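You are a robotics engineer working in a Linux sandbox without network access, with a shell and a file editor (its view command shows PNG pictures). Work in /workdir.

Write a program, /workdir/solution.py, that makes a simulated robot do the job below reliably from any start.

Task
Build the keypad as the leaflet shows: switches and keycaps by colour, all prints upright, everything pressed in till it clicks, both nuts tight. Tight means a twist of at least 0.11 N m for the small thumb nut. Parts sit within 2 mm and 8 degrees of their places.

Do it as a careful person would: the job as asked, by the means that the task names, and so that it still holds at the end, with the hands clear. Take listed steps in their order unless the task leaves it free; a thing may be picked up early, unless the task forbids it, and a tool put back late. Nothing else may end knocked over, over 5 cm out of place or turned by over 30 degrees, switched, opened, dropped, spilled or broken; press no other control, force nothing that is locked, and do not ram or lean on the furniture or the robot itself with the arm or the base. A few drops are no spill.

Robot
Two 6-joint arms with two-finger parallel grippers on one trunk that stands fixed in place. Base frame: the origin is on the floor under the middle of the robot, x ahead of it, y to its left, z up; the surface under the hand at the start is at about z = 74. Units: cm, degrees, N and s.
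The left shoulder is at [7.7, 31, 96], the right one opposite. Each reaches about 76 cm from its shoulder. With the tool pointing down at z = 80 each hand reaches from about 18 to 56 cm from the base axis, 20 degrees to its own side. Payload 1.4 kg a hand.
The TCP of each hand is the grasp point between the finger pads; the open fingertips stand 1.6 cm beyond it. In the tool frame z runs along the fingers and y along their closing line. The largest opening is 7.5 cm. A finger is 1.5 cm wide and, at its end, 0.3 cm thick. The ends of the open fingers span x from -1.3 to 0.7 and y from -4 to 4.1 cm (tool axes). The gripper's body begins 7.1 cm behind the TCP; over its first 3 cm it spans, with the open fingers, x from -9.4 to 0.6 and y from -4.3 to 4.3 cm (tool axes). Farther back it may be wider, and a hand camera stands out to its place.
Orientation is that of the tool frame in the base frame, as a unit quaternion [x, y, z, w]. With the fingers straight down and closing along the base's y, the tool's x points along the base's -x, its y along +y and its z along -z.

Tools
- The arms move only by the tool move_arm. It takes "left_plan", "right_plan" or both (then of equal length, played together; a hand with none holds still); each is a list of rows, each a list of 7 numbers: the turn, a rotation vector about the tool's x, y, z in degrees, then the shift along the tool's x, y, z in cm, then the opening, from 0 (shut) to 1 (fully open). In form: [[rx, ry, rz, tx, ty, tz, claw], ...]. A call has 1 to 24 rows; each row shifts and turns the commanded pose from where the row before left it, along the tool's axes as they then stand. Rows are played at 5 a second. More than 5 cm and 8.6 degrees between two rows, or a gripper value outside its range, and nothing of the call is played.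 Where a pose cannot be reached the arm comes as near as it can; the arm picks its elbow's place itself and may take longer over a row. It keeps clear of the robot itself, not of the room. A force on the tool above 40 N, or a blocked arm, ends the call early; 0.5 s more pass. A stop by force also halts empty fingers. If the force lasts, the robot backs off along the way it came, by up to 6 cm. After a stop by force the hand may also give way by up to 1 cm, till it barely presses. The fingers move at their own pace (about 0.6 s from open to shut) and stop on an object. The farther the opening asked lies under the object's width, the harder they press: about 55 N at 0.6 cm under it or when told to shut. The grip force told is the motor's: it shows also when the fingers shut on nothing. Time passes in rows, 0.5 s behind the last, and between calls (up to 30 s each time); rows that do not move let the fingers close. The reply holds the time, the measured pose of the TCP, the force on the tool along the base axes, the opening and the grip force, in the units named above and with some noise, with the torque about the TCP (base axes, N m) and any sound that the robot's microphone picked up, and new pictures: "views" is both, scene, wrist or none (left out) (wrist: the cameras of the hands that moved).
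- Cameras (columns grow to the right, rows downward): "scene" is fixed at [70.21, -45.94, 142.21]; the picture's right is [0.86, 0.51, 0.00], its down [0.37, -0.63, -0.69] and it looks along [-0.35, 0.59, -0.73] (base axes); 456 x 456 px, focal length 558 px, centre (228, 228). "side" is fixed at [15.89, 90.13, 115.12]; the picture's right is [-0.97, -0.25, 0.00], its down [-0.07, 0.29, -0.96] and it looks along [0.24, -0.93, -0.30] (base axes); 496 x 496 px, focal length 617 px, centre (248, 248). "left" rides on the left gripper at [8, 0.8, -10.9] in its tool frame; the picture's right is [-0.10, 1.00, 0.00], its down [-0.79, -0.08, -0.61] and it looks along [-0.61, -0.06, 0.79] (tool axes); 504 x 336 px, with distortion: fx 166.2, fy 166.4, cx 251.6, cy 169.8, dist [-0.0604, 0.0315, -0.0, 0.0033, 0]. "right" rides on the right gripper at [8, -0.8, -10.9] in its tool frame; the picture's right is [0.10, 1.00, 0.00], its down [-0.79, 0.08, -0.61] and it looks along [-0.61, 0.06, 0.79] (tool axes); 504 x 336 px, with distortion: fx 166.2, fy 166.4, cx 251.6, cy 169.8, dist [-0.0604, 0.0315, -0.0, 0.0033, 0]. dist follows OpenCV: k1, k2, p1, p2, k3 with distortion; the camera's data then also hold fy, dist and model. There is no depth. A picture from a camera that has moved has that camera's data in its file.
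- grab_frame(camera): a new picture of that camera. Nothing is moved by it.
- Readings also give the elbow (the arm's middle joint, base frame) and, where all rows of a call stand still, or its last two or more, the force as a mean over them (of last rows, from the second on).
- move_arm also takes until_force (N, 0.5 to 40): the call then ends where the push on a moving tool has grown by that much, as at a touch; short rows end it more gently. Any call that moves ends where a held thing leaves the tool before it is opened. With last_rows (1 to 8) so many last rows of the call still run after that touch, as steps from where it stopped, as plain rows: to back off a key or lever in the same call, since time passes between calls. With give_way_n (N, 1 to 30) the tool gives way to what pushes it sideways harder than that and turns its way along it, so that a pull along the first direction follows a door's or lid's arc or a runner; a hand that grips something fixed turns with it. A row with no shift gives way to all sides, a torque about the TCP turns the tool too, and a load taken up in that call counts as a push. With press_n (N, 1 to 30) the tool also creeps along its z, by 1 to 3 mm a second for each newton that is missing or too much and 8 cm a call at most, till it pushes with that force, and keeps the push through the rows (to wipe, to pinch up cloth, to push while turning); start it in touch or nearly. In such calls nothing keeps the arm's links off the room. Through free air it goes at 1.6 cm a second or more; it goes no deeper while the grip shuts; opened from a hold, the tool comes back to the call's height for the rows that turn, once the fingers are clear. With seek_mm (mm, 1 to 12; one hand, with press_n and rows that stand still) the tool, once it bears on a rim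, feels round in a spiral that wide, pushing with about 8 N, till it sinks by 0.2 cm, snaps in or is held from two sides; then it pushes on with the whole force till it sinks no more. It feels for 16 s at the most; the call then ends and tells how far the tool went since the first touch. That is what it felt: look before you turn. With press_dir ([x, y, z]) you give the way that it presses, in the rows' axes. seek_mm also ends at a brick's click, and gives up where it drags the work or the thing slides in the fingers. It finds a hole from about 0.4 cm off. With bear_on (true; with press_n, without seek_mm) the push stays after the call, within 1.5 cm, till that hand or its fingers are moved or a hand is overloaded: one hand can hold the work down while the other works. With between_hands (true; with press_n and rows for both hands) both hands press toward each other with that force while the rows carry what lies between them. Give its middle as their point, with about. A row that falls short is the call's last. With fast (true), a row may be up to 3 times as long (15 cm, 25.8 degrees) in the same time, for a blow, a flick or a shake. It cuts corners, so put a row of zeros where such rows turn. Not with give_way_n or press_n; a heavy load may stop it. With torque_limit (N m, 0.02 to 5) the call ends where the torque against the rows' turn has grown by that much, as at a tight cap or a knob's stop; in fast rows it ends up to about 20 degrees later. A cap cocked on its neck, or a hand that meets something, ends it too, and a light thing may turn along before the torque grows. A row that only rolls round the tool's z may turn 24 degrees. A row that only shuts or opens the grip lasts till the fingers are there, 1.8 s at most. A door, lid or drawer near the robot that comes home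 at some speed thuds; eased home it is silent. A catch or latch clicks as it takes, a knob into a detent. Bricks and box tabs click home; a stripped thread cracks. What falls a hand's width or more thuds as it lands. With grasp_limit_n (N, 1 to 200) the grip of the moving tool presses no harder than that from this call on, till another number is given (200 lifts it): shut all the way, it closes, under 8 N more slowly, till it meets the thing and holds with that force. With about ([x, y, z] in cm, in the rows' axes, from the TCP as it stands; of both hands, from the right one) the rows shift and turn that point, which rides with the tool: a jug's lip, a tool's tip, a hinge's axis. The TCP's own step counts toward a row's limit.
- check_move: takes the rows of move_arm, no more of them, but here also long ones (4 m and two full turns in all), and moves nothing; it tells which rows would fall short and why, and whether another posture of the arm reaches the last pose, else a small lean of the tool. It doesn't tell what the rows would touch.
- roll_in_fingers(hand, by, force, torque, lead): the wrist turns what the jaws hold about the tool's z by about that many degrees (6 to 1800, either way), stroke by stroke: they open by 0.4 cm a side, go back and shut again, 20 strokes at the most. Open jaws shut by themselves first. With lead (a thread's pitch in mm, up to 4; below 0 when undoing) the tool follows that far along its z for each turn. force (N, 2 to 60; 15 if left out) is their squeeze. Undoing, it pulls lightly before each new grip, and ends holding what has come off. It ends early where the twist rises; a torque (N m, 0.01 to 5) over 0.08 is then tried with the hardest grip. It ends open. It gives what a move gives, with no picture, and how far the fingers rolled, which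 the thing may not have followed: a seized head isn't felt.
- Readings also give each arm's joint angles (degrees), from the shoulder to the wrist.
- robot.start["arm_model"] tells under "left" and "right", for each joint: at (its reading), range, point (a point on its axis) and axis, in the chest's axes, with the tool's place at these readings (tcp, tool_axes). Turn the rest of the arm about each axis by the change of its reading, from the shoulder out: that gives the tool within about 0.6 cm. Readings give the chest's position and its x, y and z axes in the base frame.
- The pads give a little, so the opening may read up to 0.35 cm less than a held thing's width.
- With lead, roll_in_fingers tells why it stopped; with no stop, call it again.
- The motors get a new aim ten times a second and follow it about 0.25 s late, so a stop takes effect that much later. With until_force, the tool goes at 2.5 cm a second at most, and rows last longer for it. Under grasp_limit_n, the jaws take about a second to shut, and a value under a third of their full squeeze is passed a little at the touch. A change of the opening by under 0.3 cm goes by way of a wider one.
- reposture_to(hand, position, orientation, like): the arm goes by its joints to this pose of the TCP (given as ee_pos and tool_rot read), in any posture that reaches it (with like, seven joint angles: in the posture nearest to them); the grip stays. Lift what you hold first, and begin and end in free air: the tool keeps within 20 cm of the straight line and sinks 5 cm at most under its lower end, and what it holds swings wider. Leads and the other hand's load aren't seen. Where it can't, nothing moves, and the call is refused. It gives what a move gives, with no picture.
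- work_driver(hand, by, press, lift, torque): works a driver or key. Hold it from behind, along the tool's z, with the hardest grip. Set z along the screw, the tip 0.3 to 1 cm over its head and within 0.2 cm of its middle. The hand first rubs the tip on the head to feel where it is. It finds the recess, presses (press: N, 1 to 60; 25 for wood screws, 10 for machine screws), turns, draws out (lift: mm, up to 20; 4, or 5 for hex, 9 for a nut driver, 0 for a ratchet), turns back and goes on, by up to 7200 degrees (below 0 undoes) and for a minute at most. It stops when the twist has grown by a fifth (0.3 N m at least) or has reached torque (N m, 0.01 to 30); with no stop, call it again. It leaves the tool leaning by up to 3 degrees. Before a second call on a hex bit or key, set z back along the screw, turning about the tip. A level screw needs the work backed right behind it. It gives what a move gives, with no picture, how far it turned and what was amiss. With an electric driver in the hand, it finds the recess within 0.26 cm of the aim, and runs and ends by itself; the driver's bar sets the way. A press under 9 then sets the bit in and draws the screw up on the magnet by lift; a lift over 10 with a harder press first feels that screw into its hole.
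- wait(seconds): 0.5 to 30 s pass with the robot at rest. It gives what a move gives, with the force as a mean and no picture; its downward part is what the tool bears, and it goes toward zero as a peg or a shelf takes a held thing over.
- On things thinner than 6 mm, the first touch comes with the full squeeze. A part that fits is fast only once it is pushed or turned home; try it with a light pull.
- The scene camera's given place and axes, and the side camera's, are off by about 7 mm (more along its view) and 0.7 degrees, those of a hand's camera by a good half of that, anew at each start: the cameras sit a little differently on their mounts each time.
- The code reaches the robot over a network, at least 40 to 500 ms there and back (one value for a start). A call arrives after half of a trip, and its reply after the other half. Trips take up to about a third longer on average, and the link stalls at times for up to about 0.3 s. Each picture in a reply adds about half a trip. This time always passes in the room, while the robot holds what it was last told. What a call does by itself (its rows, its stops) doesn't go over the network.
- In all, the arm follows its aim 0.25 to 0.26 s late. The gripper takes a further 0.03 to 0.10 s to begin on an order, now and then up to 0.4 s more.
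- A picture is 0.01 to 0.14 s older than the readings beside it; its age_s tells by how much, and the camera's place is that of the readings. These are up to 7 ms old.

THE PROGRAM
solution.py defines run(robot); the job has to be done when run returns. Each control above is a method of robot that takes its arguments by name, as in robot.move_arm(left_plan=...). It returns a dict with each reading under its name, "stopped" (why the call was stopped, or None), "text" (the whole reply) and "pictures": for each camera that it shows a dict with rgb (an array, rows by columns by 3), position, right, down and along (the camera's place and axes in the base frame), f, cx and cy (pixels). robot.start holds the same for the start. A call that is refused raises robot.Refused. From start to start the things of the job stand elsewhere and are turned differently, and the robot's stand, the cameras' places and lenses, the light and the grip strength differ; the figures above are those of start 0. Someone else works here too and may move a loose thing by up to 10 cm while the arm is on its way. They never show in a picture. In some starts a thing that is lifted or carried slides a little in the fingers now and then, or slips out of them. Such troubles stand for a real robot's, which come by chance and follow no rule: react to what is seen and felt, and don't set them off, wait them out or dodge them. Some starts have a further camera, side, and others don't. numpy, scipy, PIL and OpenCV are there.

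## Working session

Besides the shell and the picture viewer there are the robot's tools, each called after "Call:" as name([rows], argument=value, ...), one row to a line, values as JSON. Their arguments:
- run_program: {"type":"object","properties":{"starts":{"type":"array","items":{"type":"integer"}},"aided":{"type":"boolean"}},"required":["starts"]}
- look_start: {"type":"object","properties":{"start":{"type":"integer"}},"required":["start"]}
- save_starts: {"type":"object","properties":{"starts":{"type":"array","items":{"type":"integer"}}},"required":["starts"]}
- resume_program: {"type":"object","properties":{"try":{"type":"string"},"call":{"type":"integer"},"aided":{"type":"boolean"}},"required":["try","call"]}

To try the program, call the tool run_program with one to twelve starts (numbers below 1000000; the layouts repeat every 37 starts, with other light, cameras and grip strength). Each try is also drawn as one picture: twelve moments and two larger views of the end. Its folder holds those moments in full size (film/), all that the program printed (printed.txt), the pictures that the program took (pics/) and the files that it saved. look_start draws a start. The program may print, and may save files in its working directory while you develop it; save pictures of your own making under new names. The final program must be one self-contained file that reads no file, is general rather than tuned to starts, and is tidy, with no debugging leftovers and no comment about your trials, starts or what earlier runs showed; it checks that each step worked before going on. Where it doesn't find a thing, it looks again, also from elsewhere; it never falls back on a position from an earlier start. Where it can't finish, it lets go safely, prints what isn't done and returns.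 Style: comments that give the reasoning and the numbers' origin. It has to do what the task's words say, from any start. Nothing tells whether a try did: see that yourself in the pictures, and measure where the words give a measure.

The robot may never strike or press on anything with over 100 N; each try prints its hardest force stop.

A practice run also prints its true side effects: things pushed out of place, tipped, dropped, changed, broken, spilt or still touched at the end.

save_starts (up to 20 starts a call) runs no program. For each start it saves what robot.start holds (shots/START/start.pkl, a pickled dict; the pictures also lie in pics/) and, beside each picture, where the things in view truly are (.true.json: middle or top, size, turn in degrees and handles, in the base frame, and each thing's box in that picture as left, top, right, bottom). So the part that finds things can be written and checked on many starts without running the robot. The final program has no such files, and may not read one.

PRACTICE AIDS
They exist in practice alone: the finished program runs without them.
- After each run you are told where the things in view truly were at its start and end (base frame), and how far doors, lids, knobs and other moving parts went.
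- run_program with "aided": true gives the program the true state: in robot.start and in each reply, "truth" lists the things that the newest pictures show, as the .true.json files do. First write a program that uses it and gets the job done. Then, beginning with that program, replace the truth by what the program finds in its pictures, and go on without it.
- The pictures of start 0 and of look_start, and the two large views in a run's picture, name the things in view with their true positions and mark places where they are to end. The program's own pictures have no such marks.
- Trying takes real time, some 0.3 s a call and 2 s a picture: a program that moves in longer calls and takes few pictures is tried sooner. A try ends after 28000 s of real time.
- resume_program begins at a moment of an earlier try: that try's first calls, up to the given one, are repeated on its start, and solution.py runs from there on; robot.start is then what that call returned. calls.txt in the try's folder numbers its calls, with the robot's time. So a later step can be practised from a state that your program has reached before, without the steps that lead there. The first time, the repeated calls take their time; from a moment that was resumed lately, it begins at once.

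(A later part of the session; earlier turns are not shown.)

```bash
cd /workdir; cat src/d_shot.py src/e_arm.py
```

```text
# ---------------------------------------------------------------- pictures

# Silhouette of a finger as its hand's camera sees it: (x, distance from the pad's face, z)
# in tool axes, down the front edge, round the tip and up the back edge. Measured in pictures.
FINGER = np.array([(0.70, 2.09, -4.30), (0.70, 1.13, -2.01), (0.68, 0.74, -1.03), (0.68, 0.49, 0.45),
                   (0.70, 0.26, 1.60), (0.70, 0.01, 1.60), (-0.41, 0.0, 1.60), (-1.88, 0.03, 0.04),
                   (-3.94, 0.18, -2.25)])
FINGER_ROOT = np.array([(-4.5, 0.0, -4.0), (0.7, 0.0, -6.5), (0.7, 2.6, -6.5), (0.7, 2.3, -4.6)])
PALM = np.array([(0.7, -4.6, -4.8), (0.7, 4.6, -4.8), (0.7, 4.9, -8.0), (0.0, 4.0, -13.5),
                 (0.0, -4.0, -13.5), (0.7, -4.9, -8.0)])
TIP = 1.6               # the fingertips stand so far beyond the TCP, from the task


def finger(outline, opening, side):
    return (outline + [0, opening / 2, 0]) * [1, side, 1]


def sample(image, pixels):
    """Interpolated image values at an array of pixel places with two axes before the last."""
    pixels = pixels.astype(np.float32)
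    return cv2.remap(image, pixels[..., 0], pixels[..., 1], cv2.INTER_CUBIC, borderMode=cv2.BORDER_REPLICATE)


class Shot:
    """A picture of a hand's camera. `pose` is the best known place of the camera in the room."""

    def __init__(self, picture, mount, opening):
        self.rgb = picture['rgb'].astype(np.float32)
        self.focal = np.array([picture['f'], picture['fy']])
        self.centre = np.array([picture['cx'], picture['cy']])
        self.lens = np.array(picture['dist'], float)
        self.opening = opening
        self.pose = Pose()
        self.set_mount(mount)

    def set_mount(self, mount):
        """Note where the camera rides on the tool, and which pixels the gripper leaves clear."""
        self.mount = mount
        clear = np.zeros(self.rgb.shape[:2], np.uint8)
        clear[2:-2, 2:-2] = 1
        outline = np.vstack([FINGER, FINGER_ROOT])
        for corners in (finger(outline, self.opening, -1), finger(outline, self.opening, 1), PALM):
            pixels = self.pixels(mount.inv()(corners))
            cv2.fillPoly(clear, [np.round(pixels * 16).astype(np.int32)], 0, shift=4)
        self.clearance = cv2.distanceTransform(clear, cv2.DIST_L2, 3)

    def pixels(self, points):
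        """Pixels of points given in camera axes (OpenCV's lens model)."""
        k1, k2, p1, p2, k3 = self.lens
        x, y = np.moveaxis(points[..., :2] / np.maximum(points[..., 2:], 0.5), -1, 0)
        r = x * x + y * y
        gain = 1 + r * (k1 + r * (k2 + r * k3))
        bent = np.stack([x * gain + 2 * p1 * x * y + p2 * (r + 2 * x * x),
                         y * gain + p1 * (r + 2 * y * y) + 2 * p2 * x * y], -1)
        return np.clip(bent * self.focal + self.centre, -2e3, 2e3)

    def project(self, points):
        return self.pixels(self.pose.inv()(points))

    def rays(self, pixels):
        camera = np.array([[self.focal[0], 0, self.centre[0]], [0, self.focal[1], self.centre[1]], [0, 0, 1]])
        flat = cv2.undistortPoints(np.array(pixels, float).reshape(-1, 1, 2), camera, self.lens)[:, 0]
        return unit(np.c_[flat, np.ones(len(flat))]) @ self.pose.R.T

    def on_level(self, pixels, z):
        rays = self.rays(pixels)
        return self.pose.p + rays * (z - self.pose.p[2]) / np.minimum(rays[:, 2:], -0.05)

    def clear(self, pixels, margin=1.5):
        """Which pixels lie in the picture and off the gripper?"""
        rows, columns = self.clearance.shape
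        u = np.clip(np.round(pixels[..., 0]), 0, columns - 1).astype(int)
        v = np.clip(np.round(pixels[..., 1]), 0, rows - 1).astype(int)
        return self.clearance[v, u] > margin

    def edges_near(self, pixels, normals, reach, rising=False):
        """How far along each normal the strongest near edge lies (pixels), and its step in colour.
        rising: only edges from dark to bright count."""
        along = np.arange(-reach - 1, reach + 1.01, 0.5)
        profile = sample(self.rgb, pixels[:, None] + along[:, None] * normals[:, None])
        change = profile[:, 2:] - profile[:, :-2]
        slope = np.maximum(change.sum(2), 0) / 3 ** 0.5 if rising else np.linalg.norm(change, axis=2)
        left, middle, right = slope[:, :-2], slope[:, 1:-1], slope[:, 2:]
        along = along[2:-2]
        peaks = np.where((middle >= left) & (middle > right), middle, 0)
        best = np.arange(len(pixels)), np.argmax(peaks * np.exp(-0.7 * (along / reach) ** 2), 1)
        bend = np.minimum(left[best] - 2 * middle[best] + right[best], -1e-6)
        return along[best[1]] + 0.25 * np.clip((left[best] - right[best]) / bend, -1, 1), peaks[best]


class Fit:
    """A shape's pose, refined until its edges lie on a picture's edges.

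    spread: the prior's standard deviations about the guess (three turns in radians, three
    shifts in cm, room axes). info: what the picture alone tells of those six numbers.
    share: the part of the edges in clear view that were found. count: how many that is."""

    MIN_STEP = 9.0      # grey levels per pixel; the grain stays below it
    EDGE_SD = 0.45      # pixels; more than one sample's scatter, as neighbours err alike

    def __init__(self, shot, shape, guess, spread, reach=3.0, behind=None):
        self.pose, self.info, self.share, self.count, self.in_view = guess, np.zeros((6, 6)), 0.0, 0, 0.0
        prior = np.diag(np.asarray(spread, float) ** -2)
        reaches = [r for r in (12, 9, 9, 6, 6, 4.5, 4.5, 3, 3, 2, 2, 1.5, 1.5) if r <= reach]
        for k, r in enumerate(reaches):
            if k % 3 == 0:
                samples = shape.seen_from(self.pose.inv()(shot.pose.p))
                whole = len(samples)
                if behind is not None:
                    samples = samples[~behind.hides(self.pose(samples[:, :3]), shot.pose.p, -0.12)]
            points = self.pose(samples[:, :3])
            pixels = shot.project(points)
            clear = shot.clear(pixels, 1.0 + 0.5 * r)
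            if clear.sum() < 5:
                self.share, self.count = 0.0, 0
                return
            points, pixels = points[clear], pixels[clear]
            tangent = shot.project(points + 0.01 * samples[clear, 3:6] @ self.pose.R.T) - pixels
            normals = unit(tangent[:, ::-1] * [1, -1] + 1e-12)
            offset, strength = shot.edges_near(pixels, normals, r)
            rate = np.stack([np.sum((shot.project(points + 0.01 * e) - pixels) * normals, 1) * 100
                             for e in np.eye(3)], 1)
            J = np.c_[np.cross(points - self.pose.p, rate), rate]
            found = strength > self.MIN_STEP
            pull, step = prior @ guess.minus(self.pose), np.zeros(6)
            for width in (0.6, 0.3, 0.2, 0.2):
                weight = found * np.minimum(1, strength / 30) / (1 + ((offset - J @ step) / (width * r)) ** 2)
                self.info = (J.T * weight) @ J / self.EDGE_SD ** 2
                step = np.linalg.solve(self.info + prior, (J.T * weight) @ offset / self.EDGE_SD ** 2 + pull)
            self.pose = self.pose.nudged(step)
        self.pull = (J.T * weight) @ (offset - J @ step) / self.EDGE_SD ** 2
        self.count = int(np.sum(found & (abs(offset - J @ step) < 0.6)))
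        self.share, self.in_view = self.count / len(found), len(found) / whole
        self.last = (pixels, normals, offset - J @ step, weight, J, samples[clear])


# ---------------------------------------------------------------- the arms

DOWN = np.diag([-1.0, 1.0, -1.0])       # fingers straight down, closing along y
FULL_OPENING = 7.5
# Where the hand cameras ride on the tool by design (place in cm, turn in degrees).
MOUNTS = {'left': ((8.01, 0.775, -10.835), (-28.47, -31.36, 91.76)),
          'right': ((8.01, -0.777, -10.84), (-30.59, -27.71, 81.10))}
MOUNT_SPREAD = np.r_[np.full(3, 0.005), np.full(3, 0.3)]


class Chain:
    """The six joints of an arm, from the robot's own model."""

    JOINTS = [0, 1, 3, 4, 5, 6]         # the model's third joint is a dummy

    def __init__(self, model, chest):
        self.zero = np.array(model['at'])[self.JOINTS]
        self.low, self.high = np.array(model['range'])[self.JOINTS].T
        self.points = chest(np.array(model['point'])[self.JOINTS])
        self.axes = unit(np.array(model['axis'])[self.JOINTS]) @ chest.R.T
        self.tool = chest * Pose(model['tcp'], Rotation.from_matrix(np.array(model['tool_axes']).T).as_matrix())

    def forward(self, joints):
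        """The tool's pose, and how it is nudged by one degree of each joint."""
        R, p, axes, points = np.eye(3), np.zeros(3), [], []
        for axis, point, angle in zip(self.axes, self.points, np.radians(joints - self.zero)):
            axes.append(R @ axis)
            points.append(R @ point + p)
            R = R @ turn(axis * angle)
            p = points[-1] - R @ point
        tool = Pose(p, R) * self.tool
        return tool, np.radians(np.c_[axes, np.cross(axes, tool.p - points)].T)

    def inverse(self, pose, joints):
        """Joint angles for a pose, by damped least squares, and by how much they miss it (cm)."""
        weight = np.array([20, 20, 20, 1, 1, 1])
        for _ in range(30):
            tool, J = self.forward(joints)
            miss, J = pose.minus(tool) * weight, J * weight[:, None]
            if norm(miss) < 0.002:
                break
            step = np.linalg.solve(J.T @ J + 3e-4 * np.eye(6), J.T @ miss)
            joints = np.clip(joints + step * min(1, 25 / abs(step).max()), self.low, self.high)
        return joints, norm(miss)


class Arm:
    """One arm. Its methods speak of the tool's true pose; `errors` links that to the readings.

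    errors: per joint an offset, a part that grows with the angle and a part that grows with
    the weight's lever (degrees); then a shift of the shoulder and a nudge of the camera."""

    SPREAD = np.r_[np.full(6, 3.0), np.full(12, 1.0), np.full(3, 0.3)]
    BAND = np.array([0.2, 0.7, 0.45, 0.25, 0.28, 0.35])     # degrees that friction leaves each joint behind
    STIFFNESS = np.array([80, 80, 80, 10, 10, 10.0])       # N m per radian, from the force readings
    MIDDLE = np.array([0, 35, 85, 55, 90, 0.0])      # a usual working posture

    def __init__(self, robot, name):
        start = robot.start
        self.robot, self.name, self.side = robot, name, 1 if name == 'left' else -1
        self.chain = Chain(start['arm_model'][name], Pose(start['chest position'], np.array(start['chest axes']).T))
        self.shoulder = self.chain.points[0]
        self.design = Pose(MOUNTS[name][0], turn(np.radians(MOUNTS[name][1])))
        self.errors = np.zeros(27)
        self.note(start)
        self.aim, self.claw = self.read, min(1.0, self.opening / FULL_OPENING)
        self.heard = ''

    def note(self, reply):
        self.reply = reply
        self.read = Pose(reply[self.name + '_ee_pos'], Rotation.from_quat(reply[self.name + '_tool_rot']).as_matrix())
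        self.joints = np.array(reply[self.name + '_joint angles'])[Chain.JOINTS]
        self.joints = self.chain.inverse(self.read, self.joints)[0]     # the pose is read more finely
        self.opening = reply[self.name + '_grip_width']
        self.force = np.array(reply[self.name + '_wrist_force'])

    @property
    def mount(self):
        return self.design.nudged(self.errors[21:])

    @property
    def tool(self):
        return self.corrected(self.read, self.joints)[0]

    def corrected(self, read, joints):
        """The true pose for a reading, and how it is nudged by each of the errors but the camera's."""
        told, J = self.chain.forward(joints)
        parts = np.c_[np.eye(6), np.diag((joints - self.MIDDLE) / 60), np.diag(np.degrees(J[5]) / 30)]
        true, J = self.chain.forward(joints + parts @ self.errors[:18])
        return (true * told.inv() * read).moved(self.errors[18:21]), np.c_[J @ parts, np.eye(6)[:, 3:]]

    def bearing(self, point):
        return float(np.degrees(np.arctan2(*(point - self.shoulder)[1::-1])))

    def solve(self, pose):
        """The reading and the joint angles at which the tool truly has this pose (None: out of reach)."""
        bearing = self.bearing(pose.p)
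        roll = wrap(np.degrees(np.arctan2(-pose.R[0, 1], pose.R[1, 1])) - bearing)
        joints = self.MIDDLE + self.side * np.array([-bearing, 0, 0, 0, 0, np.clip(roll, -110, 110)])
        read = pose
        for _ in range(3):
            joints, miss = self.chain.inverse(read, joints)
            if miss > 3:
                break
            read = read * self.corrected(read, joints)[0].inv() * pose
        return (read, joints) if miss < 0.02 else (None, None)

    def leant(self, pose):
        """The pose with the fingers leaning away from the shoulder as far as it takes to reach it."""
        outward = about_z(self.bearing(pose.p))
        for lean in range(0, 65, 8):
            leaning = Pose(pose.p, outward @ about_y(-lean) @ outward.T @ pose.R)
            if self.solve(leaning)[0]:
                return leaning
        return pose

    def call(self, rows, **options):
        """Play rows, in as many calls as that takes, and keep track of the commanded pose."""
        rows = [[float(x) for x in row] for row in rows]
        self.heard = ''
        for k in range(0, len(rows), 24):
            self.note(self.robot.move_arm(**{self.name + '_plan': rows[k:k + 24]}, views='none', **options))
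            self.heard += self.reply['text']
            for row in rows[k:k + 24]:
                self.aim = self.aim * Pose(row[3:6], turn(np.radians(row[:3])))
            if self.reply['stopped']:
                break
        if self.reply['stopped']:
            self.aim = self.read
        return not self.reply['stopped']

    @property
    def lag(self):
        """How far each joint stands behind its command."""
        return self.chain.inverse(self.aim, self.joints)[0] - self.joints

    def follow(self, poses, rest=0, **options):
        """Command a row of near poses (as they are to be read), then stand still for some rows."""
        steps = [a.inv() * b for a, b in zip([self.aim, *poses], poses)] + [Pose()] * rest
        return self.call([[*np.degrees(turn_vector(d.R)), *d.p, self.claw] for d in steps], **options)

    def play(self, path, rest=0, **options):
        """Command a row of joint angles."""
        return self.follow([self.chain.forward(joints)[0] for joints in path], rest, **options)

    @property
    def command(self):
        return self.chain.inverse(self.aim, self.joints)[0]

    def glide(self, joints, rows, rest=0, **options):
        return self.play(np.linspace(self.command, joints, rows + 1)[1:], rest, **options)

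    def lead(self, joints, force):
        """How far the command has to lead each joint for the tool to push straight down with a force."""
        return np.degrees(-force * np.degrees(self.chain.forward(joints)[1][5]) / 100 / self.STIFFNESS)

    def rows_to(self, read, joints, pace):
        """Rows along a straight line. The turn follows the joints, so the wrist never rolls past its end."""
        first = self.chain.inverse(self.aim, self.joints)[0]
        n = int(max(1, np.ceil(norm(read.p - self.aim.p) / pace)))
        while True:
            ways = [self.aim.R, *[self.chain.forward(first + (joints - first) * k / n)[0].R for k in range(1, n)], read.R]
            turns = [np.degrees(turn_vector(a.T @ b)) for a, b in zip(ways, ways[1:])]
            if max(map(norm, turns)) < 8.3 * max(1, pace / 5):
                return [[*t, *((read.p - self.aim.p) @ R / n), self.claw] for t, R in zip(turns, ways)]
            n += 1

    def move(self, pose, opening=None, pace=4.5, rest=0, **options):
        """Go straight to a pose, `pace` cm a row at most. Tells whether nothing stopped the arm."""
        read, joints = self.solve(pose)
        if read is None:
            raise Trouble(f'the {self.name} hand cannot reach {pose.p.round(1)}')
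        if opening is not None:
            self.claw = min(1.0, opening / FULL_OPENING)
        rows = self.rows_to(read, joints, pace) + [[0] * 6 + [self.claw]] * rest
        return self.call(rows, **options, **({'fast': True} if pace > 5 else {}))

    def shift(self, step, pace=4.5, rest=0, **options):
        """Nudge the commanded pose by a shift, or by a turn and a shift (room axes)."""
        step = np.r_[np.zeros(6 - len(step)), step]
        n = int(max(1, np.ceil(norm(step[3:]) / pace), np.ceil(norm(step[:3]) / 0.14)))
        return self.follow([self.aim.nudged(step * (k + 1) / n) for k in range(n)], rest, **options)

    def grip(self, opening, **options):
        self.claw = min(1.0, opening / FULL_OPENING)
        self.call([[0] * 6 + [self.claw]] * 2, **options)

    def look(self):
        reply = self.robot.grab_frame(camera=self.name)
        return self.shot_of(reply['pictures'][self.name])

    def shot_of(self, picture):
        shot = Shot(picture, self.mount, self.opening)
        shot.arm, shot.read, shot.joints, shot.slip = self, self.read, self.joints, np.zeros(6)
        shot.pose = self.tool * self.mount
        return shot

    def find_mount(self, shot):
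        """Fit the fingers' outline in a picture: that tells how the camera truly sits on the tool."""
        ends = np.array([(a, b) for side in (-1, 1) for outline in [finger(FINGER, shot.opening, side)[::-side]]
                         for a, b in zip(outline, outline[1:])])
        edges = np.array([s[:6] for a, b in ends for s in edge_samples(a, b, UP, UP, False)])[::2]
        nudge, prior = np.zeros(6), np.diag(MOUNT_SPREAD ** -2)
        for reach in (10, 7, 5, 4, 3, 2, 2, 1.5, 1.5):
            def seen(step, points=edges[:, :3]):
                return shot.pixels(self.design.nudged(nudge + step).inv()(points))
            pixels = seen(0)
            normals = unit((seen(0, edges[:, :3] + 0.01 * edges[:, 3:]) - pixels)[:, ::-1] * [1, -1])
            offset, strength = shot.edges_near(pixels, normals, reach, rising=True)
            J = np.stack([np.sum((seen(1e-4 * e) - pixels) * normals, 1) * 1e4 for e in np.eye(6)], 1)
            weight = (strength > 20) / (1 + (offset / (0.3 * reach)) ** 2) / Fit.EDGE_SD ** 2
            info = (J.T * weight) @ J + prior
            nudge = nudge + np.linalg.solve(info, (J.T * weight) @ offset - prior @ nudge)
        self.errors[21:], self.mount_fit = nudge, (nudge, info)
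        return float(np.mean((strength > 20) & (abs(offset) < 0.6)))
```

```bash
cd /workdir; cat src/f_world.py src/g_plan.py; cat exp/dbg.py exp/p0.py exp/p7a.py exp/p8.py; cat tools/lib.py build.sh
```

```text
# ---------------------------------------------------------------- what is where

UPRIGHT = np.array([0.002, 0.002, 1.0, 10.0, 10.0, 0.01])      # spread of a thing that stands on the table
ANYHOW = np.array([0.3, 0.3, 1.0, 10.0, 10.0, 2.0])            # and of one that may lie on something
SLIP = np.r_[np.full(3, 0.003), np.full(3, 0.07)]              # what the arm's model leaves unexplained


class Thing:
    def __init__(self, kind, pose, colour=None):
        self.kind, self.colour, self.shape = kind, colour, SHAPES[kind]
        self.name = f'{colour} {kind}' if colour else kind
        self.spread = ANYHOW if kind in ('board', 'plate') else UPRIGHT
        self.pose = self.first = pose


def lever(arm_of_force):
    """Carries a nudge about one point over to a point that far from it."""
    x, y, z = arm_of_force
    A = np.eye(6)
    A[3:, :3] = [[0, z, -y], [-z, 0, x], [y, -x, 0]]
    return A


def both(R):
    return np.kron(np.eye(2), R)


class Sighting:
    """A fit of a thing in a picture, kept in the camera's axes."""

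    def __init__(self, shot, thing, fit):
        self.shot, self.thing, self.pose = shot, thing, shot.pose.inv() * fit.pose
        B = both(shot.pose.R)
        self.info, self.pull, self.misfit = B.T @ fit.info @ B, B.T @ fit.pull, 0.0


def adjust(arms, sightings, rounds=3):
    """Find the arms' errors and the things' poses that agree best with all sightings (Gauss-Newton)."""
    shots = list(dict.fromkeys(s.shot for s in sightings))
    things = list(dict.fromkeys(s.thing for s in sightings))
    ends = np.cumsum([27] * len(arms) + [6] * len(shots + things))
    at = {key: np.arange(a, b) for key, a, b in zip([*arms, *shots, *things], [0, *ends], ends)}
    for k in range(rounds + 1):
        H, g, rates = np.zeros((ends[-1], ends[-1])), np.zeros(ends[-1]), {}

        def expect(index, miss, info):
            H[np.ix_(index, index)] += info
            g[index] += info @ miss
        for arm in arms:
            expect(at[arm][:21], -arm.errors[:21], np.diag(Arm.SPREAD ** -2))
            expect(at[arm][21:], arm.mount_fit[0] - arm.errors[21:], arm.mount_fit[1])
        for thing in things:
            expect(at[thing], thing.first.minus(thing.pose), np.diag(thing.spread ** -2))
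        for shot in shots:
            expect(at[shot], -shot.slip, np.diag(SLIP ** -2))
            tool, J = shot.arm.corrected(shot.read, shot.joints)
            shot.pose = tool.nudged(shot.slip) * shot.arm.mount
            A = lever(shot.pose.p - tool.p)
            rates[shot] = np.c_[A @ J, both(tool.R), A]
        if k == rounds:
            return
        for s in sightings:
            B = both(s.shot.pose.R.T)
            J = B @ np.c_[np.eye(6), -lever(s.thing.pose.p - s.shot.pose.p) @ rates[s.shot]]
            miss = s.pose.minus(s.shot.pose.inv() * s.thing.pose)
            s.misfit = miss @ s.info @ miss + 2 * miss @ s.pull
            weight = 1 / (1 + max(s.misfit, 0) / 60) if k else 1.0
            index = np.r_[at[s.thing], at[s.shot.arm], at[s.shot]]
            H[np.ix_(index, index)] += weight * J.T @ s.info @ J
            g[index] += weight * J.T @ (s.info @ miss + s.pull)
        step = np.linalg.solve(H, g)
        for arm in arms:
            arm.errors += step[at[arm]]
        for shot in shots:
            shot.slip = shot.slip + step[at[shot]]
        for thing in things:
            thing.pose = thing.pose.nudged(step[at[thing]])


# ---------------------------------------------------------------- choosing a grasp

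# Per kind: the fingertips' height above the part's foot, its width along its x and y,
# the step (degrees) between the ways the jaws may close on it, and the step of its symmetry.
HOLDS = {'board': (-0.2, 16.8, 5.6, 180, 360), 'plate': (0.0, 16.8, 5.6, 180, 360),
         'nut': (0.25, 1.6, 1.6, 30, 30), 'knob': (0.4, 1.95, 1.95, 30, 30),
         'display': (0.7, 3.9, 1.85, 90, 360), 'controller': (0.7, 3.4, 1.75, 90, 360),
         'switch': (0.55, 1.55, 1.55, 90, 90), 'cap': (0.2, 1.8, 1.8, 90, 360)}
LEANS = (0, 8, -8, 16, -16, 24, 32, 39)


def hand_points(opening):
    """Points on the fingers, the gripper's body (from the task) and the camera, in tool axes."""
    outline = np.vstack([np.linspace(a, b, 5) for a, b in zip(FINGER, FINGER[1:])])
    outline = np.vstack([outline, outline[outline[:, 0] < 0] + [0, 0.25, 0], outline * [1, 0, 1]])
    body = [(x, y, -7.1) for x in np.linspace(-9.4, 0.6, 6) for y in (-4.3, 0, 4.3)]
    camera = [(x, y, -9.0) for x in (6, 10) for y in (-2.5, 2.5)]
    return np.vstack([finger(outline, opening, -1), finger(outline, opening, 1), body, camera])


def gap(points, shape):
    """The least distance from the points to a shape's bodies (a lower bound; below 0 inside)."""
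    return min(((points @ normals.T - offsets).max(1).min() for normals, offsets, _ in shape.bodies), default=9.0)


class Grasp:
    """A way to hold a part: the jaws are turned by `heading` about the part's upright and
    lean by `lean` about their closing line. `tool` is the tool's pose in the part's frame."""

    def __init__(self, arm, kind, heading, lean):
        height, length, width, _, _ = HOLDS[kind]
        self.arm, self.kind, self.heading, self.lean = arm, kind, heading, lean
        self.width = width if heading % 180 == 0 else length
        R = about_z(heading) @ about_y(-lean) @ DOWN
        # The tip's middle is at tool x = 0.15; a lean brings one of its corners, 0.55 off, down.
        self.tool = Pose((height + 0.55 * abs(np.sin(np.radians(lean)))) * UP - R @ [0.15, 0, TIP], R)

    def strain(self, pose, others, spare):
        """How awkward this grasp is with the part at `pose` and the jaws `spare` cm wider than it."""
        tool = pose * self.tool
        joints = self.arm.solve(tool.raised(2.5))[1]
        if joints is None or abs(joints[5]) > 112 or joints[2] < 20:
            return np.inf
        room = gap(tool(hand_points(self.width + spare)), others)
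        return (max(0, 60 - joints[2]) / 20) ** 2 + (max(0, abs(joints[5]) - 85) / 25) ** 2 \
            + (max(0, 0.15 - room) / 0.1) ** 2


def best_grasps(arms, kind, source, target, at_source, at_target):
    """(cost, the grasp at the source, the same hold at the target) with the least strain.
    The two differ by a turn that the part's symmetry allows."""
    step, symmetry = HOLDS[kind][3:]
    best = (np.inf, None, None)
    for lean in LEANS:
        cost = (lean / 20) ** 2 + abs(lean) / 40
        for arm in arms if cost < best[0] else ():
            grasps = [Grasp(arm, kind, heading, lean) for heading in range(0, 360, step)]
            picks = [(g.strain(source, at_source, 1.4), g) for g in grasps]
            if min(s for s, _ in picks) + cost < best[0]:
                places = [(g.strain(target, at_target, 0.5) + 0.5 * (g.heading % 180 > 0), g) for g in grasps]
                best = min([best] + [(cost + s + t, a, b) for s, a in picks for t, b in places
                                     if (a.heading - b.heading) % symmetry == 0], key=lambda plan: plan[0])
    return best
import pickle,time,os
np.set_printoptions(precision=2, suppress=True, linewidth=170)
def kind_of(name):
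    for k,w in(('base','base'),('board','board'),('plate','plate'),('nut','nut'),('knob','knob'),('display','display'),('controller','controller'),('switch','key switch'),('cap','keycap')):
        if w in name: return k
def draw(shot,items,sc=2,crop=None):
    im=cv2.resize(shot.rgb[:,:,::-1].astype(np.uint8),None,fx=sc,fy=sc,interpolation=cv2.INTER_CUBIC)
    for sh,pose,*col in items:
        s=sh.seen_from(pose.inv()(shot.pose.p)); u=shot.project(pose(s[:,:3]))
        for a in u[shot.clear(u)]: cv2.circle(im,tuple(np.round((a+0.5)*sc-0.5).astype(int)),0 if sc<4 else 1,col[0] if col else(255,0,255),-1)
    return im if crop is None else im[crop[1]*sc:crop[3]*sc,crop[0]*sc:crop[2]*sc]
def truth_things(T):
    return [Thing(kind_of(t['name']),standing(*t['centre'][:2],t['yaw'],t['foot_top_z'][0]),t['name'].split()[0] if 'key' in t['name'].split()[1][:3] else None) for t in T if kind_of(t['name'])]
def say(*a):
    open('log.txt','a').write(' '.join(f'{x:.2f}' if isinstance(x,float) else str(x) for x in a)+'\n')
def ps(P): return f'[{P.p[0]:.2f} {P.p[1]:.2f} {P.p[2]:.2f} yaw {P.yaw:.1f} tilt {P.tilt:.1f}]'
class Counted:
    """dev wrapper: counts calls, logs the texts"""
    def __init__(s,r): s.r=r; s.n=0; s.start=r.start; s.Refused=r.Refused; s.truth=r.start.get('truth')
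    def __getattr__(s,k):
        f=getattr(s.r,k)
        def g(**kw):
            rep=f(**kw); s.n+=1
            if rep.get('truth'): s.truth=rep['truth']
            open('texts.txt','a').write(f"--- {s.n} {k} {({a:b for a,b in kw.items() if 'plan' not in a})}\n"+'\n'.join(l for l in rep['text'].split('\n') if not l.startswith(('chest','truth')) and 'elbow' not in l)+'\n')
            return rep
        return g
SHOTS=[]
def keep(shot,tag,items):
    SHOTS.append(dict(tag=tag,rgb=shot.rgb.astype(np.uint8),pose=(shot.pose.p,shot.pose.R),mount=(shot.mount.p,shot.mount.R),opening=shot.opening,focal=shot.focal,centre=shot.centre,lens=shot.lens,items=[(k,P.p,P.R) for k,P in items]))
    cv2.imwrite(f'dbg_{len(SHOTS):03d}_{tag}.png',draw(shot,[(SHAPES[k],P) for k,P in items],3))
    pickle.dump(SHOTS,open('shots.pkl','wb'))
def setup(robot,k):
    st=pickle.load(open(f'/workdir/shots/{k}/start.pkl','rb')); robot.start=dict(robot.start,arm_model=st['arm_model'])
    arms={n:Arm(robot,n) for n in('left','right')}; E=pickle.load(open(f'/workdir/v/err{k}.pkl','rb'))
    for n,a in arms.items(): a.errors=E[n]
    return arms
def park(a):
    a.move(a.leant(Pose([*a.tool.p[:2],max(86,a.tool.p[2])],a.tool.R)))
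    a.move(Pose([24,a.side*38,94],DOWN),pace=9)
def grasp_of(o,t,gz,gx=0):
    R=about_z(o)@about_y(-t)@DOWN
    return Pose(np.array([gx,0,gz+0.55*np.sin(np.radians(t))])-R@[0.15,0,TIP],R)
def settle(a,pose,tol=0.06,tries=6,tag=''):
    for k in range(tries):
        d=pose.minus(a.tool); e=max(norm(d[3:]),norm(d[:3])*7)
        if e<tol: break
        a.shift(d)
    d=pose.minus(a.tool); say('  settle',tag,k,np.degrees(d[:3]),d[3:])
def in_hand(a,shot,kind,held):
    tool=shot.pose*shot.mount.inv(); room=shot.pose; shot.pose=shot.mount
    held=a.first; f=Fit(shot,SHAPES[kind],held,[0.02,0.03,0.03,0.3,0.05,0.05],4.5); shot.pose=room
    d=f.pose.minus(held); say('  in hand',kind,'share',f.share,f.count,np.degrees(d[:3]),d[3:],'sd',np.sqrt(np.diag(np.linalg.pinv(f.info)))[3:])
    return f.pose
GZ=dict(board=-0.2,plate=0.0,nut=0.25,display=0.7,controller=0.75,switch=0.55,cap=0.15,knob=0.4)
WID=dict(board=5.6,plate=5.6,nut=1.6,display=1.9,controller=1.8,switch=1.6,cap=1.8,knob=2.0)
def pick(a,th,o,t=0,gz=None,**kw):
    G=grasp_of(o,t,GZ[th.kind] if gz is None else gz); op=min(7.5,WID[th.kind]+1.6)
    a.move(a.leant((th.pose*G).raised(6)),opening=op,pace=9); a.move((th.pose*G).raised(3),rest=1)
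    s=a.look(); sp=[0.02,0.02,0.03,0.3,0.3,0.15] if th.kind in('board','plate') else [0.003,0.003,0.1 if th.kind not in('nut','knob') else 1e-4,0.3,0.3,0.03]
    f=Fit(s,th.shape,th.pose,sp,6); say('pick',th.name,ps(th.pose),'->',ps(f.pose),f.share,f.count); th.pose=f.pose; keep(s,'pick_'+th.kind,[(th.kind,th.pose)])
    T=th.pose*G; a.move(T.raised(0.6),pace=2); d=T.raised(0.6).minus(a.tool); a.shift(d+[0,0,0,0,0,-0.5],pace=1); settle(a,T,0.08,4)
    held=a.tool.inv()*th.pose; a.grip(0,**kw); say('  grip',a.opening,a.reply[a.name+'_finger_force'],'F',a.force)
    nominal=G.inv(); a.first=held=Pose([held.p[0],0,held.p[2]],nominal.R)
    a.move(T.raised(2),pace=1.5); a.move(a.leant(T.raised(5)),rest=1); s=a.look(); held=in_hand(a,s,th.kind,held); keep(s,'held_'+th.kind,[(th.kind,a.tool*held)])
    return held
def pad_shape(pad): return sum((SHAPES[k].at(P) for k,P in pad[1:]),SHAPES[pad[0][0]].at(pad[0][1]))
def align(a,kind,held,base,pad,seat,lift,rounds=3):
    sh=pad_shape(pad)
    for k in range(rounds+1):
        s=a.look(); held=in_hand(a,s,kind,held)
        f=Fit(s,sh,standing(*base.pose.p[:2],base.pose.yaw),[0.004,0.004,0.02,0.3,0.3,0.1],4.5,behind=SHAPES[kind].at(a.tool*held)); base.pose=f.pose
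        T=(base.pose*seat).raised(lift)*held.inv(); d=(base.pose*seat).raised(lift).minus(a.tool*held)
        say('  align',kind,ps(f.pose),f.share,f.count,'sd',np.sqrt(np.diag(np.linalg.pinv(f.info)))[2:]*[57,1,1,1],'miss',np.degrees(d[:3]),d[3:])
        keep(s,'align_'+kind,[(kind,a.tool*held)]+[(q,base.pose*P) for q,P in pad])
        if k==rounds or (norm(d[3:5])<0.06 and abs(d[2])<(0.005 if kind in('board','plate') else 0.03)): break
        settle(a,T,0.05,6)
    return held
def status(a,tag,held=None,base=None,seat=None):
    r=a.reply; extra=[l for l in r['text'].split('\n') if not l.startswith(('left','right','time','chest','truth','stopped'))]
    d=(base.pose*seat).inv()*(a.tool*held) if held else None
    say(' ',tag,'n',a.robot.n,'t',r['time_s'],'stop',r['stopped'],'F',a.force,'w',a.opening,'rel',d and (d.p,round(d.yaw,1),round(d.tilt,1)),extra)
def truth(robot,*names):
    robot.grab_frame(camera='scene')
    say('  TRUTH',[(t['name'],t['centre'],t['yaw'],t['tilt'],t['foot_top_z']) for t in robot.truth if any(n in t['name'] for n in names)])
LAG=[]
_call=Arm.call
def call(self,rows,**o):
    q0=self.chain.inverse(self.read,self.joints)[0]; r=_call(self,rows,**o)
    if self.aim is not self.read and not o.get('press_n'):
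        LAG.append((self.name,q0,self.chain.inverse(self.read,self.joints)[0],self.chain.inverse(self.aim,self.joints)[0],len(rows),self.force,self.opening)); pickle.dump(LAG,open('lag.pkl','wb'))
    return r
Arm.call=call
def tool_call(a,name,**kw):
    a.note(getattr(a.robot,name)(hand=a.name,**kw)); a.aim=a.read; a.claw=min(1,a.opening/7.5)
    say(' ',name,kw,'n',a.robot.n,'t',a.reply['time_s'],'stop',a.reply['stopped'],ps(a.tool),'q',a.joints,'w',a.opening,'F',a.force,a.reply[a.name+'_torque'],[l for l in a.reply['text'].split('\n') if not l.startswith(('left','right','time','chest','truth','stopped'))])
NONE=Shape([],[]); REC=[]
def resync(a):
    # estimate the hidden aim: mean reading over opposite approaches
    E=[]
    for s in(1,-1,1,-1):
        d=s*np.array([0.03,0.03,0.04,1.0,1.0,2.0]); a0=a.aim; a.follow([a0.nudged(d),a0.nudged(d),a0.nudged(d/2),a0],1); E.append(a.read.minus(a.aim))
    say('resync',np.mean(E,0)); a.aim=a.aim.nudged(np.mean(E,0)-[0,0,0,0,0,-0.15])
def pick2(a,th,g):
    G=g.tool; op=min(7.5,g.width+1.4)
    a.move(a.leant((th.pose*G).raised(6)),opening=op,pace=9); a.move((th.pose*G).raised(2.5),rest=1)
    s=a.look(); sp=[0.02,0.02,0.03,0.3,0.3,0.15] if th.kind in('board','plate') else [0.003,0.003,0.1 if th.kind not in('nut','knob') else 1e-4,0.3,0.3,0.03]
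    f=Fit(s,th.shape,th.pose,sp,6); say('pick',th.name,a.name,g.heading,g.lean,ps(th.pose),'->',ps(f.pose),f.share,f.count); th.pose=f.pose; keep(s,'pick_'+th.kind,[(th.kind,th.pose)])
    T=th.pose*G; a.move(T.raised(0.6),pace=2); d=T.raised(0.6).minus(a.tool); a.shift(d+[0,0,0,0,0,-0.55],pace=1); settle(a,T,0.1,3)
    held=a.tool.inv()*th.pose; a.grip(0); say('  grip',a.opening,'F',a.force)
    a.first=held=Pose([held.p[0],0,held.p[2]],G.inv().R)
    a.move(T.raised(2.5),pace=1.5,rest=1); s=a.look(); held=in_hand(a,s,th.kind,held); keep(s,'held_'+th.kind,[(th.kind,a.tool*held)]); a.move(a.leant(T.raised(6)))
    return held
E2=np.eye(6)[1]; SHAKE=np.array([0.5,0,0,0.9,0.8,0.8])
def correction(a,goal):
    J=a.chain.forward(a.joints)[1]; W=np.array([4,4,8,1,1,1.]); st=np.zeros(6); c=[0,1,3,4,5]
    st[c]=np.linalg.lstsq((J*W[:,None])[:,c],goal.minus(a.tool)*W,rcond=None)[0]; st[1]=0
    return st
def landing(a,goal):
    J=a.chain.forward(a.joints)[1][:,1]; d=a.tool.minus(goal); return d-J*d[5]/J[5]
def rt(a,goal,d): o=about_z(a.bearing(goal.p)); return np.r_[d[3:]@o,np.degrees(d[:3]@o)]
def taps(a,goal,S,held,rim,shake,n,deep=0.2):
    q=a.solve(goal)[1]; cmd=q.copy(); sg=1
    a.glide(q-3.2*E2,4)
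    for k in range(n):
        for i in range(3 if k==0 else 1):
            sg=-sg; a.play([cmd-2.4*E2+sg*SHAKE*shake,cmd-2.4*E2-0.4*sg*SHAKE*shake,cmd-2.4*E2][:3 if shake else 2]); pre=landing(a,goal); h=a.tool.p[2]-goal.p[2]
            if k==0 and i<2: cmd+=(0.9,0.6)[i]*correction(a,goal); say('    hover',rt(a,goal,pre),h)
        a.play([cmd-0.6*E2,cmd+0.6*E2,cmd+1.6*E2]); d=a.tool.minus(goal); r=((a.tool*held).p-S.p)@S.R
        inside=d[5]<-deep; say('  tap',shake,k,'pre',rt(a,goal,pre)[[0,1,5]],'h',h,'land',rt(a,goal,d),'rel',r,'F',a.force[2],'IN' if inside else '','snap' if 'snap' in a.heard else '')
        REC.append((shake,k,rt(a,goal,pre),rt(a,goal,d),r,inside)); pickle.dump(REC,open('rec.pkl','wb'))
        if inside: return True
        off=np.r_[RNG.normal(0,min(0.08,0.015*k),2),0]; cmd+=0.4*correction(a,goal.moved(off))
def sink(a,z,force,rows=3):
    T=a.tool; q=a.solve(Pose([*T.p[:2],z],T.R))[1]; a.glide(q+a.lead(q,force),rows,1)
def turn_nut(a,base,xy,robot):
    S=base.pose*Pose([*xy,2.9]); best=(0,)
    for lean in(0,8,16,24):
        ok=[]; b=a.bearing(S.p)
        for h in range(-120,121,5):
            q=a.solve(standing(*S.p[:2],b,S.p[2])*Grasp(a,'nut',h,lean).tool)[1]; ok.append(q is not None and q[2]>30 and abs(q[5])<113)
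        lab,n=ndimage.label(ok)
        for i in range(n):
            H=np.arange(-120,121,5)[lab==i+1]; sc=(H[-1]-H[0])/(1+lean/20)
            if sc>best[0]: best=(sc,lean,H[-1],H[0])
    _,lean,h0,h1=best; say('stroke',best); z=S.p[2]
    def Q(h,f=0):
        q=a.solve(standing(*S.p[:2],b,z)*Grasp(a,'nut',h,lean).tool)[1]; return q+a.lead(q,f)
    def miss(h): return rt(a,S,a.tool.minus(standing(*S.p[:2],b,z)*Grasp(a,'nut',h,lean).tool))
    def st(tag,h): say('   ',tag,'t',a.reply['time_s'],'stop',a.reply['stopped'],'miss',miss(h),'lag',a.lag,'w',a.opening,'F',a.force,'T',a.reply[a.name+'_torque'],[l for l in a.heard.split('\n') if 'heard' in l])
    def tr():
        robot.grab_frame(camera='scene'); n=min((t for t in robot.truth if 'nut' in t['name']),key=lambda t:norm(np.array(t['centre'])-S.p)); B=robot.truth[0]
        say('    nut',n['centre'],n['yaw'],n['tilt'],n['foot_top_z'],'base',B['centre'],B['yaw']); return n,B
    a.grip(2.9); a.move(standing(*S.p[:2],b,z)*Grasp(a,'nut',h0,lean).tool,pace=9); n0,B0=tr(); n=int(np.ceil((h0-h1)/22)); total=0
    for k in range(26):
        st('back',h0); a.claw=0; a.play([a.command],grasp_limit_n=20)
        a.play([Q(h,3) for h in np.linspace(h0,h1,n+1)],1,fast=True); st('turned',h1)
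        n1,B=tr(); adv=(n0['yaw']-n1['yaw'])%360; total+=adv; say('  stroke',k,'adv',adv,'total',total); n0=n1; z=max(76.45,z-0.07*adv/360)
        done=abs(B['yaw']-B0['yaw'])>3 or (k>2 and adv<0.5*(h0-h1))
        a.play([Q(h1)]); a.claw=2.9/7.5; a.play([Q(h1)])
        if done: break
        a.play([Q(h) for h in np.linspace(h1,h0,n+1)[1:]],1,fast=True)
    a.shift([0,0,3],rest=1); s=a.look(); f=Fit(s,SHAPES['plate'],standing(*B['centre'][:2],B['yaw'],76),[0.004,0.004,0.02,0.3,0.3,0.1],6); keep(s,'nut',[('plate',f.pose)]); S=f.pose*Pose([*xy,0.45]); z=76.5
    say('CHECKPOINT',robot.n); h=(h0+h1)/2+30
    for force in(3,15):
        a.move((standing(*S.p[:2],b,z)*Grasp(a,'nut',h,lean).tool).raised(2)); a.glide(Q(h),4); a.claw=0; a.play([a.command],1,grasp_limit_n=200); a.glide(Q(h,force),2,2); st('gripped',h)
        for i in range(10):
            h-=1.0 if i<7 else 3; a.play([Q(h,force)],3); st('twist',h)
        tr(); a.glide(Q(h),2); a.claw=2.9/7.5; a.play([Q(h)]); a.shift([0,0,2])
RNG=np.random.default_rng(0)
def run(robot):
    robot=Counted(robot); k={41:15,42:8,35:0}[int(robot.truth[0]['centre'][0]+0.01)]; arms=setup(robot,k); L,R=arms['left'],arms['right']
    things=truth_things(robot.truth); get=lambda k,c=None:[t for t in things if t.kind==k]
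    base=get('base')[0]; pad=[('base',Pose())]; park(L); park(R); last=None
    for th,seat,rimz,trials in((get('board')[0],Pose([0,0,1.77]),3.3,3),(get('plate')[0],Pose([0,0,2.0]),3.85,2),(get('nut')[1],Pose([*STUDS[1],2.9]),3.3,4)):
        kind=th.kind; cost,g,h=best_grasps([L,R] if kind!='nut' else [R],kind,th.pose,base.pose*seat,NONE,NONE); a=g.arm
        if last not in(None,a): park(last)
        last=a; seat=seat*Pose(R=about_z(h.heading-g.heading)); rim=rimz-seat.p[2]
        def measure(behind=None):
            s=a.look(); f=Fit(s,pad_shape(pad),standing(*base.pose.p[:2],base.pose.yaw),[0.004,0.004,0.02,0.3,0.3,0.05],4.5,behind=behind); base.pose=f.pose
            say('  pad',ps(f.pose),f.share); keep(s,'pad_'+kind,[(q,base.pose*P) for q,P in pad])
        if kind!='nut': a.move(a.leant((base.pose*seat).raised(6)*g.tool),opening=7); a.move((base.pose*seat).raised(rim+1)*g.tool,rest=1); measure(); a.move(a.leant(a.tool.raised(4)))
        held=pick2(a,th,g); held=Pose(held.p,held.R if kind!='nut' else a.first.R)
        a.move(a.leant((base.pose*seat).raised(6)*held.inv())); a.move((base.pose*seat).raised(rim+1)*held.inv(),rest=1,pace=2)
        for t in range(trials):
            if kind=='nut': measure(th.shape.at(a.tool*held))
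            S=base.pose*seat; ok=taps(a,S.raised(rim)*held.inv(),Pose(S.p,base.pose.R),held,rim,(t+k)%2,14,0.2 if kind=='nut' else 0.35)
            if t<trials-1 or not ok: a.glide(a.command-4*E2,3)
        if not ok: ok=taps(a,S.raised(rim)*held.inv(),Pose(S.p,base.pose.R),held,rim,1,20,0.2 if kind=='nut' else 0.35)
        if not ok: say('FAILED'); return
        for i in range(2): sink(a,(S*held.inv()).p[2],5); say('  sunk',((a.tool*held).p-S.p)@base.pose.R,a.force)
        a.glide(a.joints,2)
        if kind=='nut': pad=[('plate',Pose([0,0,2.0]))]; say('CHECKPOINT',robot.n); turn_nut(a,base,STUDS[1],robot); break
        a.grip(7); a.shift([0,0,4],rest=1); truth(robot,'base',kind); pad=pad+[(kind,seat)] if kind=='board' else [('plate',seat)]; say('CHECKPOINT',robot.n)
import glob,pickle,sys,json,time,os
sys.path.insert(0,'/workdir/tools')
from mont import mont
for f in sorted(glob.glob('/workdir/src/*.py')): exec(compile(open(f).read(),f,'exec'))
np.set_printoptions(precision=2, suppress=True, linewidth=170)
exec(open('/workdir/exp/dbg.py').read())
class FakeRobot:
    def __init__(s,start): s.start=start
#!/bin/bash
cd /workdir; cat src/*.py exp/dbg.py "$@" > solution.py; python -m py_compile solution.py
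```

```bash
cd /workdir; tail -45 runs/017_start15/log.txt | cut -c1-260; tail -12 runs/017_start15/calls.txt | cut -c1-200; grep -A14 -- "--- 182 " runs/017_start15/texts.txt
```

```text
    nut [39.5, -9.6, 77.4] -91.00 0 [76.9, 78.0] base [41.0, -2.2, 75.7] -90.00
    back t 141.50 stop None miss [-0.16  0.   -0.36  0.1   0.5  -0.45] lag [ 0.02 -0.58  0.07  0.01  0.15 -0.43] w 2.87 F [ 0.9  1.9 -1.2] T [0.0, 0.02, -0.05] []
    turned t 147.40 stop None miss [ 0.05 -0.02 -0.47 -0.17  0.32  0.1 ] lag [-0.07 -0.1   0.76  0.4   0.59  0.06] w 1.45 F [0.5 0.1 0.2] T [0.03, 0.06, 0.0] []
    nut [39.5, -9.6, 77.4] 36.00 0 [76.8, 77.9] base [41.0, -2.2, 75.7] -90.00
  stroke 0 adv 233.00 total 233.00
    back t 152.60 stop None miss [-0.05  0.12 -0.3  -0.2   0.83 -0.45] lag [-0.26 -1.    0.93 -0.8  -0.11 -0.71] w 2.96 F [ 1.7 -0.2 -0.6] T [-0.01, 0.02, -0.04] []
    turned t 158.80 stop None miss [ 0.03 -0.03 -0.46 -0.28  0.28  0.09] lag [-0.1  -0.01  0.66  0.45  0.49  0.03] w 1.43 F [1.3 1.4 0.2] T [-0.01, 0.01, 0.01] []
    nut [39.5, -9.6, 77.3] 165.00 0 [76.8, 77.9] base [41.0, -2.2, 75.7] -90.00
  stroke 1 adv 231.00 total 464.00
    back t 164.10 stop None miss [-0.12 -0.13 -0.36 -0.23  0.69  0.02] lag [ 0.11 -0.73  0.3  -0.28 -0.16  0.13] w 2.92 F [ 0.9  0.9 -0.4] T [-0.03, 0.01, 0.03] []
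    turned t 169.40 stop None miss [ 0.09  0.06 -0.52 -0.24  0.17  0.09] lag [-0.23 -0.1   0.63  0.68  0.54 -0.1 ] w 1.43 F [1.8 1.7 1.4] T [-0.04, 0.06, -0.02] []
    nut [39.5, -9.6, 77.3] -62.00 0 [76.7, 77.8] base [41.0, -2.2, 75.7] -90.00
  stroke 2 adv 227.00 total 691.00
    back t 174.70 stop None miss [-0.2  -0.05 -0.39 -0.28  0.93 -0.34] lag [-0.05 -0.89  0.47 -0.55 -0.19 -0.39] w 2.92 F [ 1.2  0.3 -0.7] T [0.0, 0.04, 0.03] []
    turned t 181.80 stop None miss [ 0.04 -0.04 -0.53 -0.28  0.28 -0.07] lag [-0.09 -0.09  0.62  0.58  0.49 -0.13] w 1.43 F [-0.1  2.   2.1] T [-0.04, 0.01, 0.05] []
    nut [39.4, -9.6, 77.2] 73.00 0 [76.7, 77.8] base [41.0, -2.2, 75.7] -90.00
  stroke 3 adv 225.00 total 916.00
    back t 187.00 stop None miss [-0.12  0.09 -0.33 -0.37  0.69 -0.2 ] lag [-0.29 -0.8   0.47 -0.41 -0.3  -0.5 ] w 2.92 F [ 0.9  0.4 -0.9] T [-0.03, -0.04, -0.02] []
    turned t 193.10 stop None miss [-0.02  0.06 -0.49 -0.41  0.35 -0.07] lag [-0.29  0.05  0.5   0.5   0.35 -0.33] w 1.43 F [-0.1 -0.2 -0.6] T [-0.04, 0.05, 0.03] []
    nut [39.4, -9.6, 77.2] -152.00 0 [76.6, 77.7] base [41.0, -2.2, 75.7] -90.00
  stroke 4 adv 225.00 total 1141.00
    back t 198.40 stop None miss [-0.04 -0.06 -0.31 -0.53  0.69 -0.57] lag [-0.14 -0.96  0.77 -0.57 -0.46 -0.71] w 2.92 F [ 0.4 -0.1  0. ] T [-0.02, -0.01, 0.0] []
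    turned t 204.30 stop None miss [ 0.1   0.16 -0.42 -0.24 -0.19 -0.24] lag [-0.37  0.32  0.13  1.13  0.58 -0.58] w 1.43 F [1.9 1.9 1.7] T [-0.05, 0.13, 0.03] []
    nut [39.4, -9.6, 77.2] -17.00 0 [76.6, 77.7] base [41.0, -2.2, 75.7] -90.00
  stroke 5 adv 225.00 total 1366.00
    back t 209.50 stop None miss [-0.12 -0.15 -0.27 -0.54  0.54 -0.57] lag [-0.02 -0.64  0.31 -0.27 -0.49 -0.59] w 2.92 F [ 1.7  0.5 -0.4] T [-0.02, -0.03, 0.03] []
    turned t 215.20 stop None miss [ 0.07  0.07 -0.41 -0.14 -0.15 -0.23] lag [-0.18  0.31  0.16  1.05  0.68 -0.39] w 1.43 F [0.7 0.9 2.3] T [0.02, 0.08, 0.03] []
    nut [39.4, -9.6, 77.1] 118.00 0 [76.6, 77.7] base [41.0, -2.2, 75.7] -90.00
  stroke 6 adv 225.00 total 1591.00
    back t 220.50 stop None miss [-0.01 -0.26 -0.26 -1.19  0.25 -0.73] lag [-0.15 -0.75  0.38 -0.01 -1.17 -0.88] w 2.92 F [ 0.1 -0.9  0.5] T [0.0, -0.01, -0.06] []
    turned t 226.40 stop None miss [ 0.07  0.18 -0.35 -0.03 -0.12 -0.07] lag [-0.29  0.35  0.23  0.89  0.79 -0.33] w 1.45 F [0.4 1.5 1.6] T [-0.1, -0.01, -0.04] []
    nut [39.4, -9.6, 77.1] -106.00 0 [76.5, 77.6] base [41.0, -2.2, 75.7] -90.00
  stroke 7 adv 224.00 total 1815.00
    back t 231.80 stop None miss [-0.01 -0.3  -0.18 -0.96  0.16 -0.72] lag [ 0.02 -0.53  0.24  0.02 -0.95 -0.71] w 2.94 F [ 2.3  0.8 -0.3] T [0.02, -0.01, -0.01] []
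    turned t 237.90 stop None miss [ 0.14  0.36 -0.31 -0.13 -0.16 -0.08] lag [-0.63  0.37  0.32  0.84  0.69 -0.67] w 1.45 F [1.1 1.  1.3] T [-0.03, 0.04, 0.04] []
    nut [39.4, -9.6, 77.0] 29.00 0 [76.5, 77.6] base [41.0, -2.2, 75.7] -90.00
  stroke 8 adv 225.00 total 2040.00
    back t 243.20 stop None miss [ 0.12 -0.33 -0.18 -1.38 -0.21 -0.84] lag [-0.12 -0.58  0.21  0.44 -1.41 -0.97] w 2.94 F [ 1.3 -0.8  0.5] T [-0.01, -0.03, -0.02] []
    turned t 248.70 stop None miss [-0.01 -0.   -0.27 -0.68  0.05  0.57] lag [-0.28  0.48  0.38  0.52  0.11  0.32] w 1.50 F [0.1 0.3 5.1] T [-0.02, -0.04, 0.06] []
    nut [39.4, -9.6, 77.0] -128.00 0 [76.4, 77.5] base [41.0, -2.2, 75.7] -90.00
  stroke 9 adv 157.00 total 2197.00
    back t 254.00 stop None miss [ 0.04 -0.33 -0.13 -1.22 -0.22 -0.84] lag [-0.07 -0.34 -0.04  0.48 -1.25 -0.91] w 2.91 F [ 0.3 -0.4  0.8] T [-0.03, -0.01, -0.03] []
    turned t 258.70 stop stopped in row 11 (right hand): the held thing left the tool; the commanded pose is now the measured one miss [ 1.23 -0.58  0.11 -3.34 -1.17 68.  ] lag [0. 0. 0. 0. 0. 0.] w 0.00 F [-1.2 -0.6  0. ] T [-0.05, -0.02, -0.04] []
    nut [39.4, -9.6, 77.0] -130.00 0 [76.4, 77.5] base [40.9, -2.2, 75.7] -90.00
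  stroke 10 adv 2.00 total 2199.00
174 239.1 s move_arm
175 240.1 s move_arm
176 243.2 s move_arm
177 245.4 s move_arm
178 248.7 s move_arm
179 248.8 s grab_frame
180 249.8 s move_arm
181 250.9 s move_arm
182 254.0 s move_arm
183 255.9 s move_arm
184 258.7 s move_arm
185 258.8 s grab_frame
--- 182 move_arm {'views': 'none', 'fast': True}
time_s: 254.0
left_ee_pos: [23.93, 37.74, 94.19]
left_tool_rot: [0.015, 1.0, -0.001, -0.01]
left_wrist_force: [0.4, -0.5, 0.1]
left_torque: [0.0, -0.03, 0.0]
left_grip_width: 7.5
left_finger_force: 0.1
left_joint angles: [-18.6, -6.2, 0.0, 119.3, 67.9, 90.3, -20.3]
right_ee_pos: [39.51, -10.26, 77.82]
right_tool_rot: [0.953, -0.302, -0.01, 0.012]
right_wrist_force: [0.3, -0.4, 0.8]
right_torque: [-0.03, -0.01, -0.03]
right_grip_width: 2.91
right_finger_force: 0.1
```

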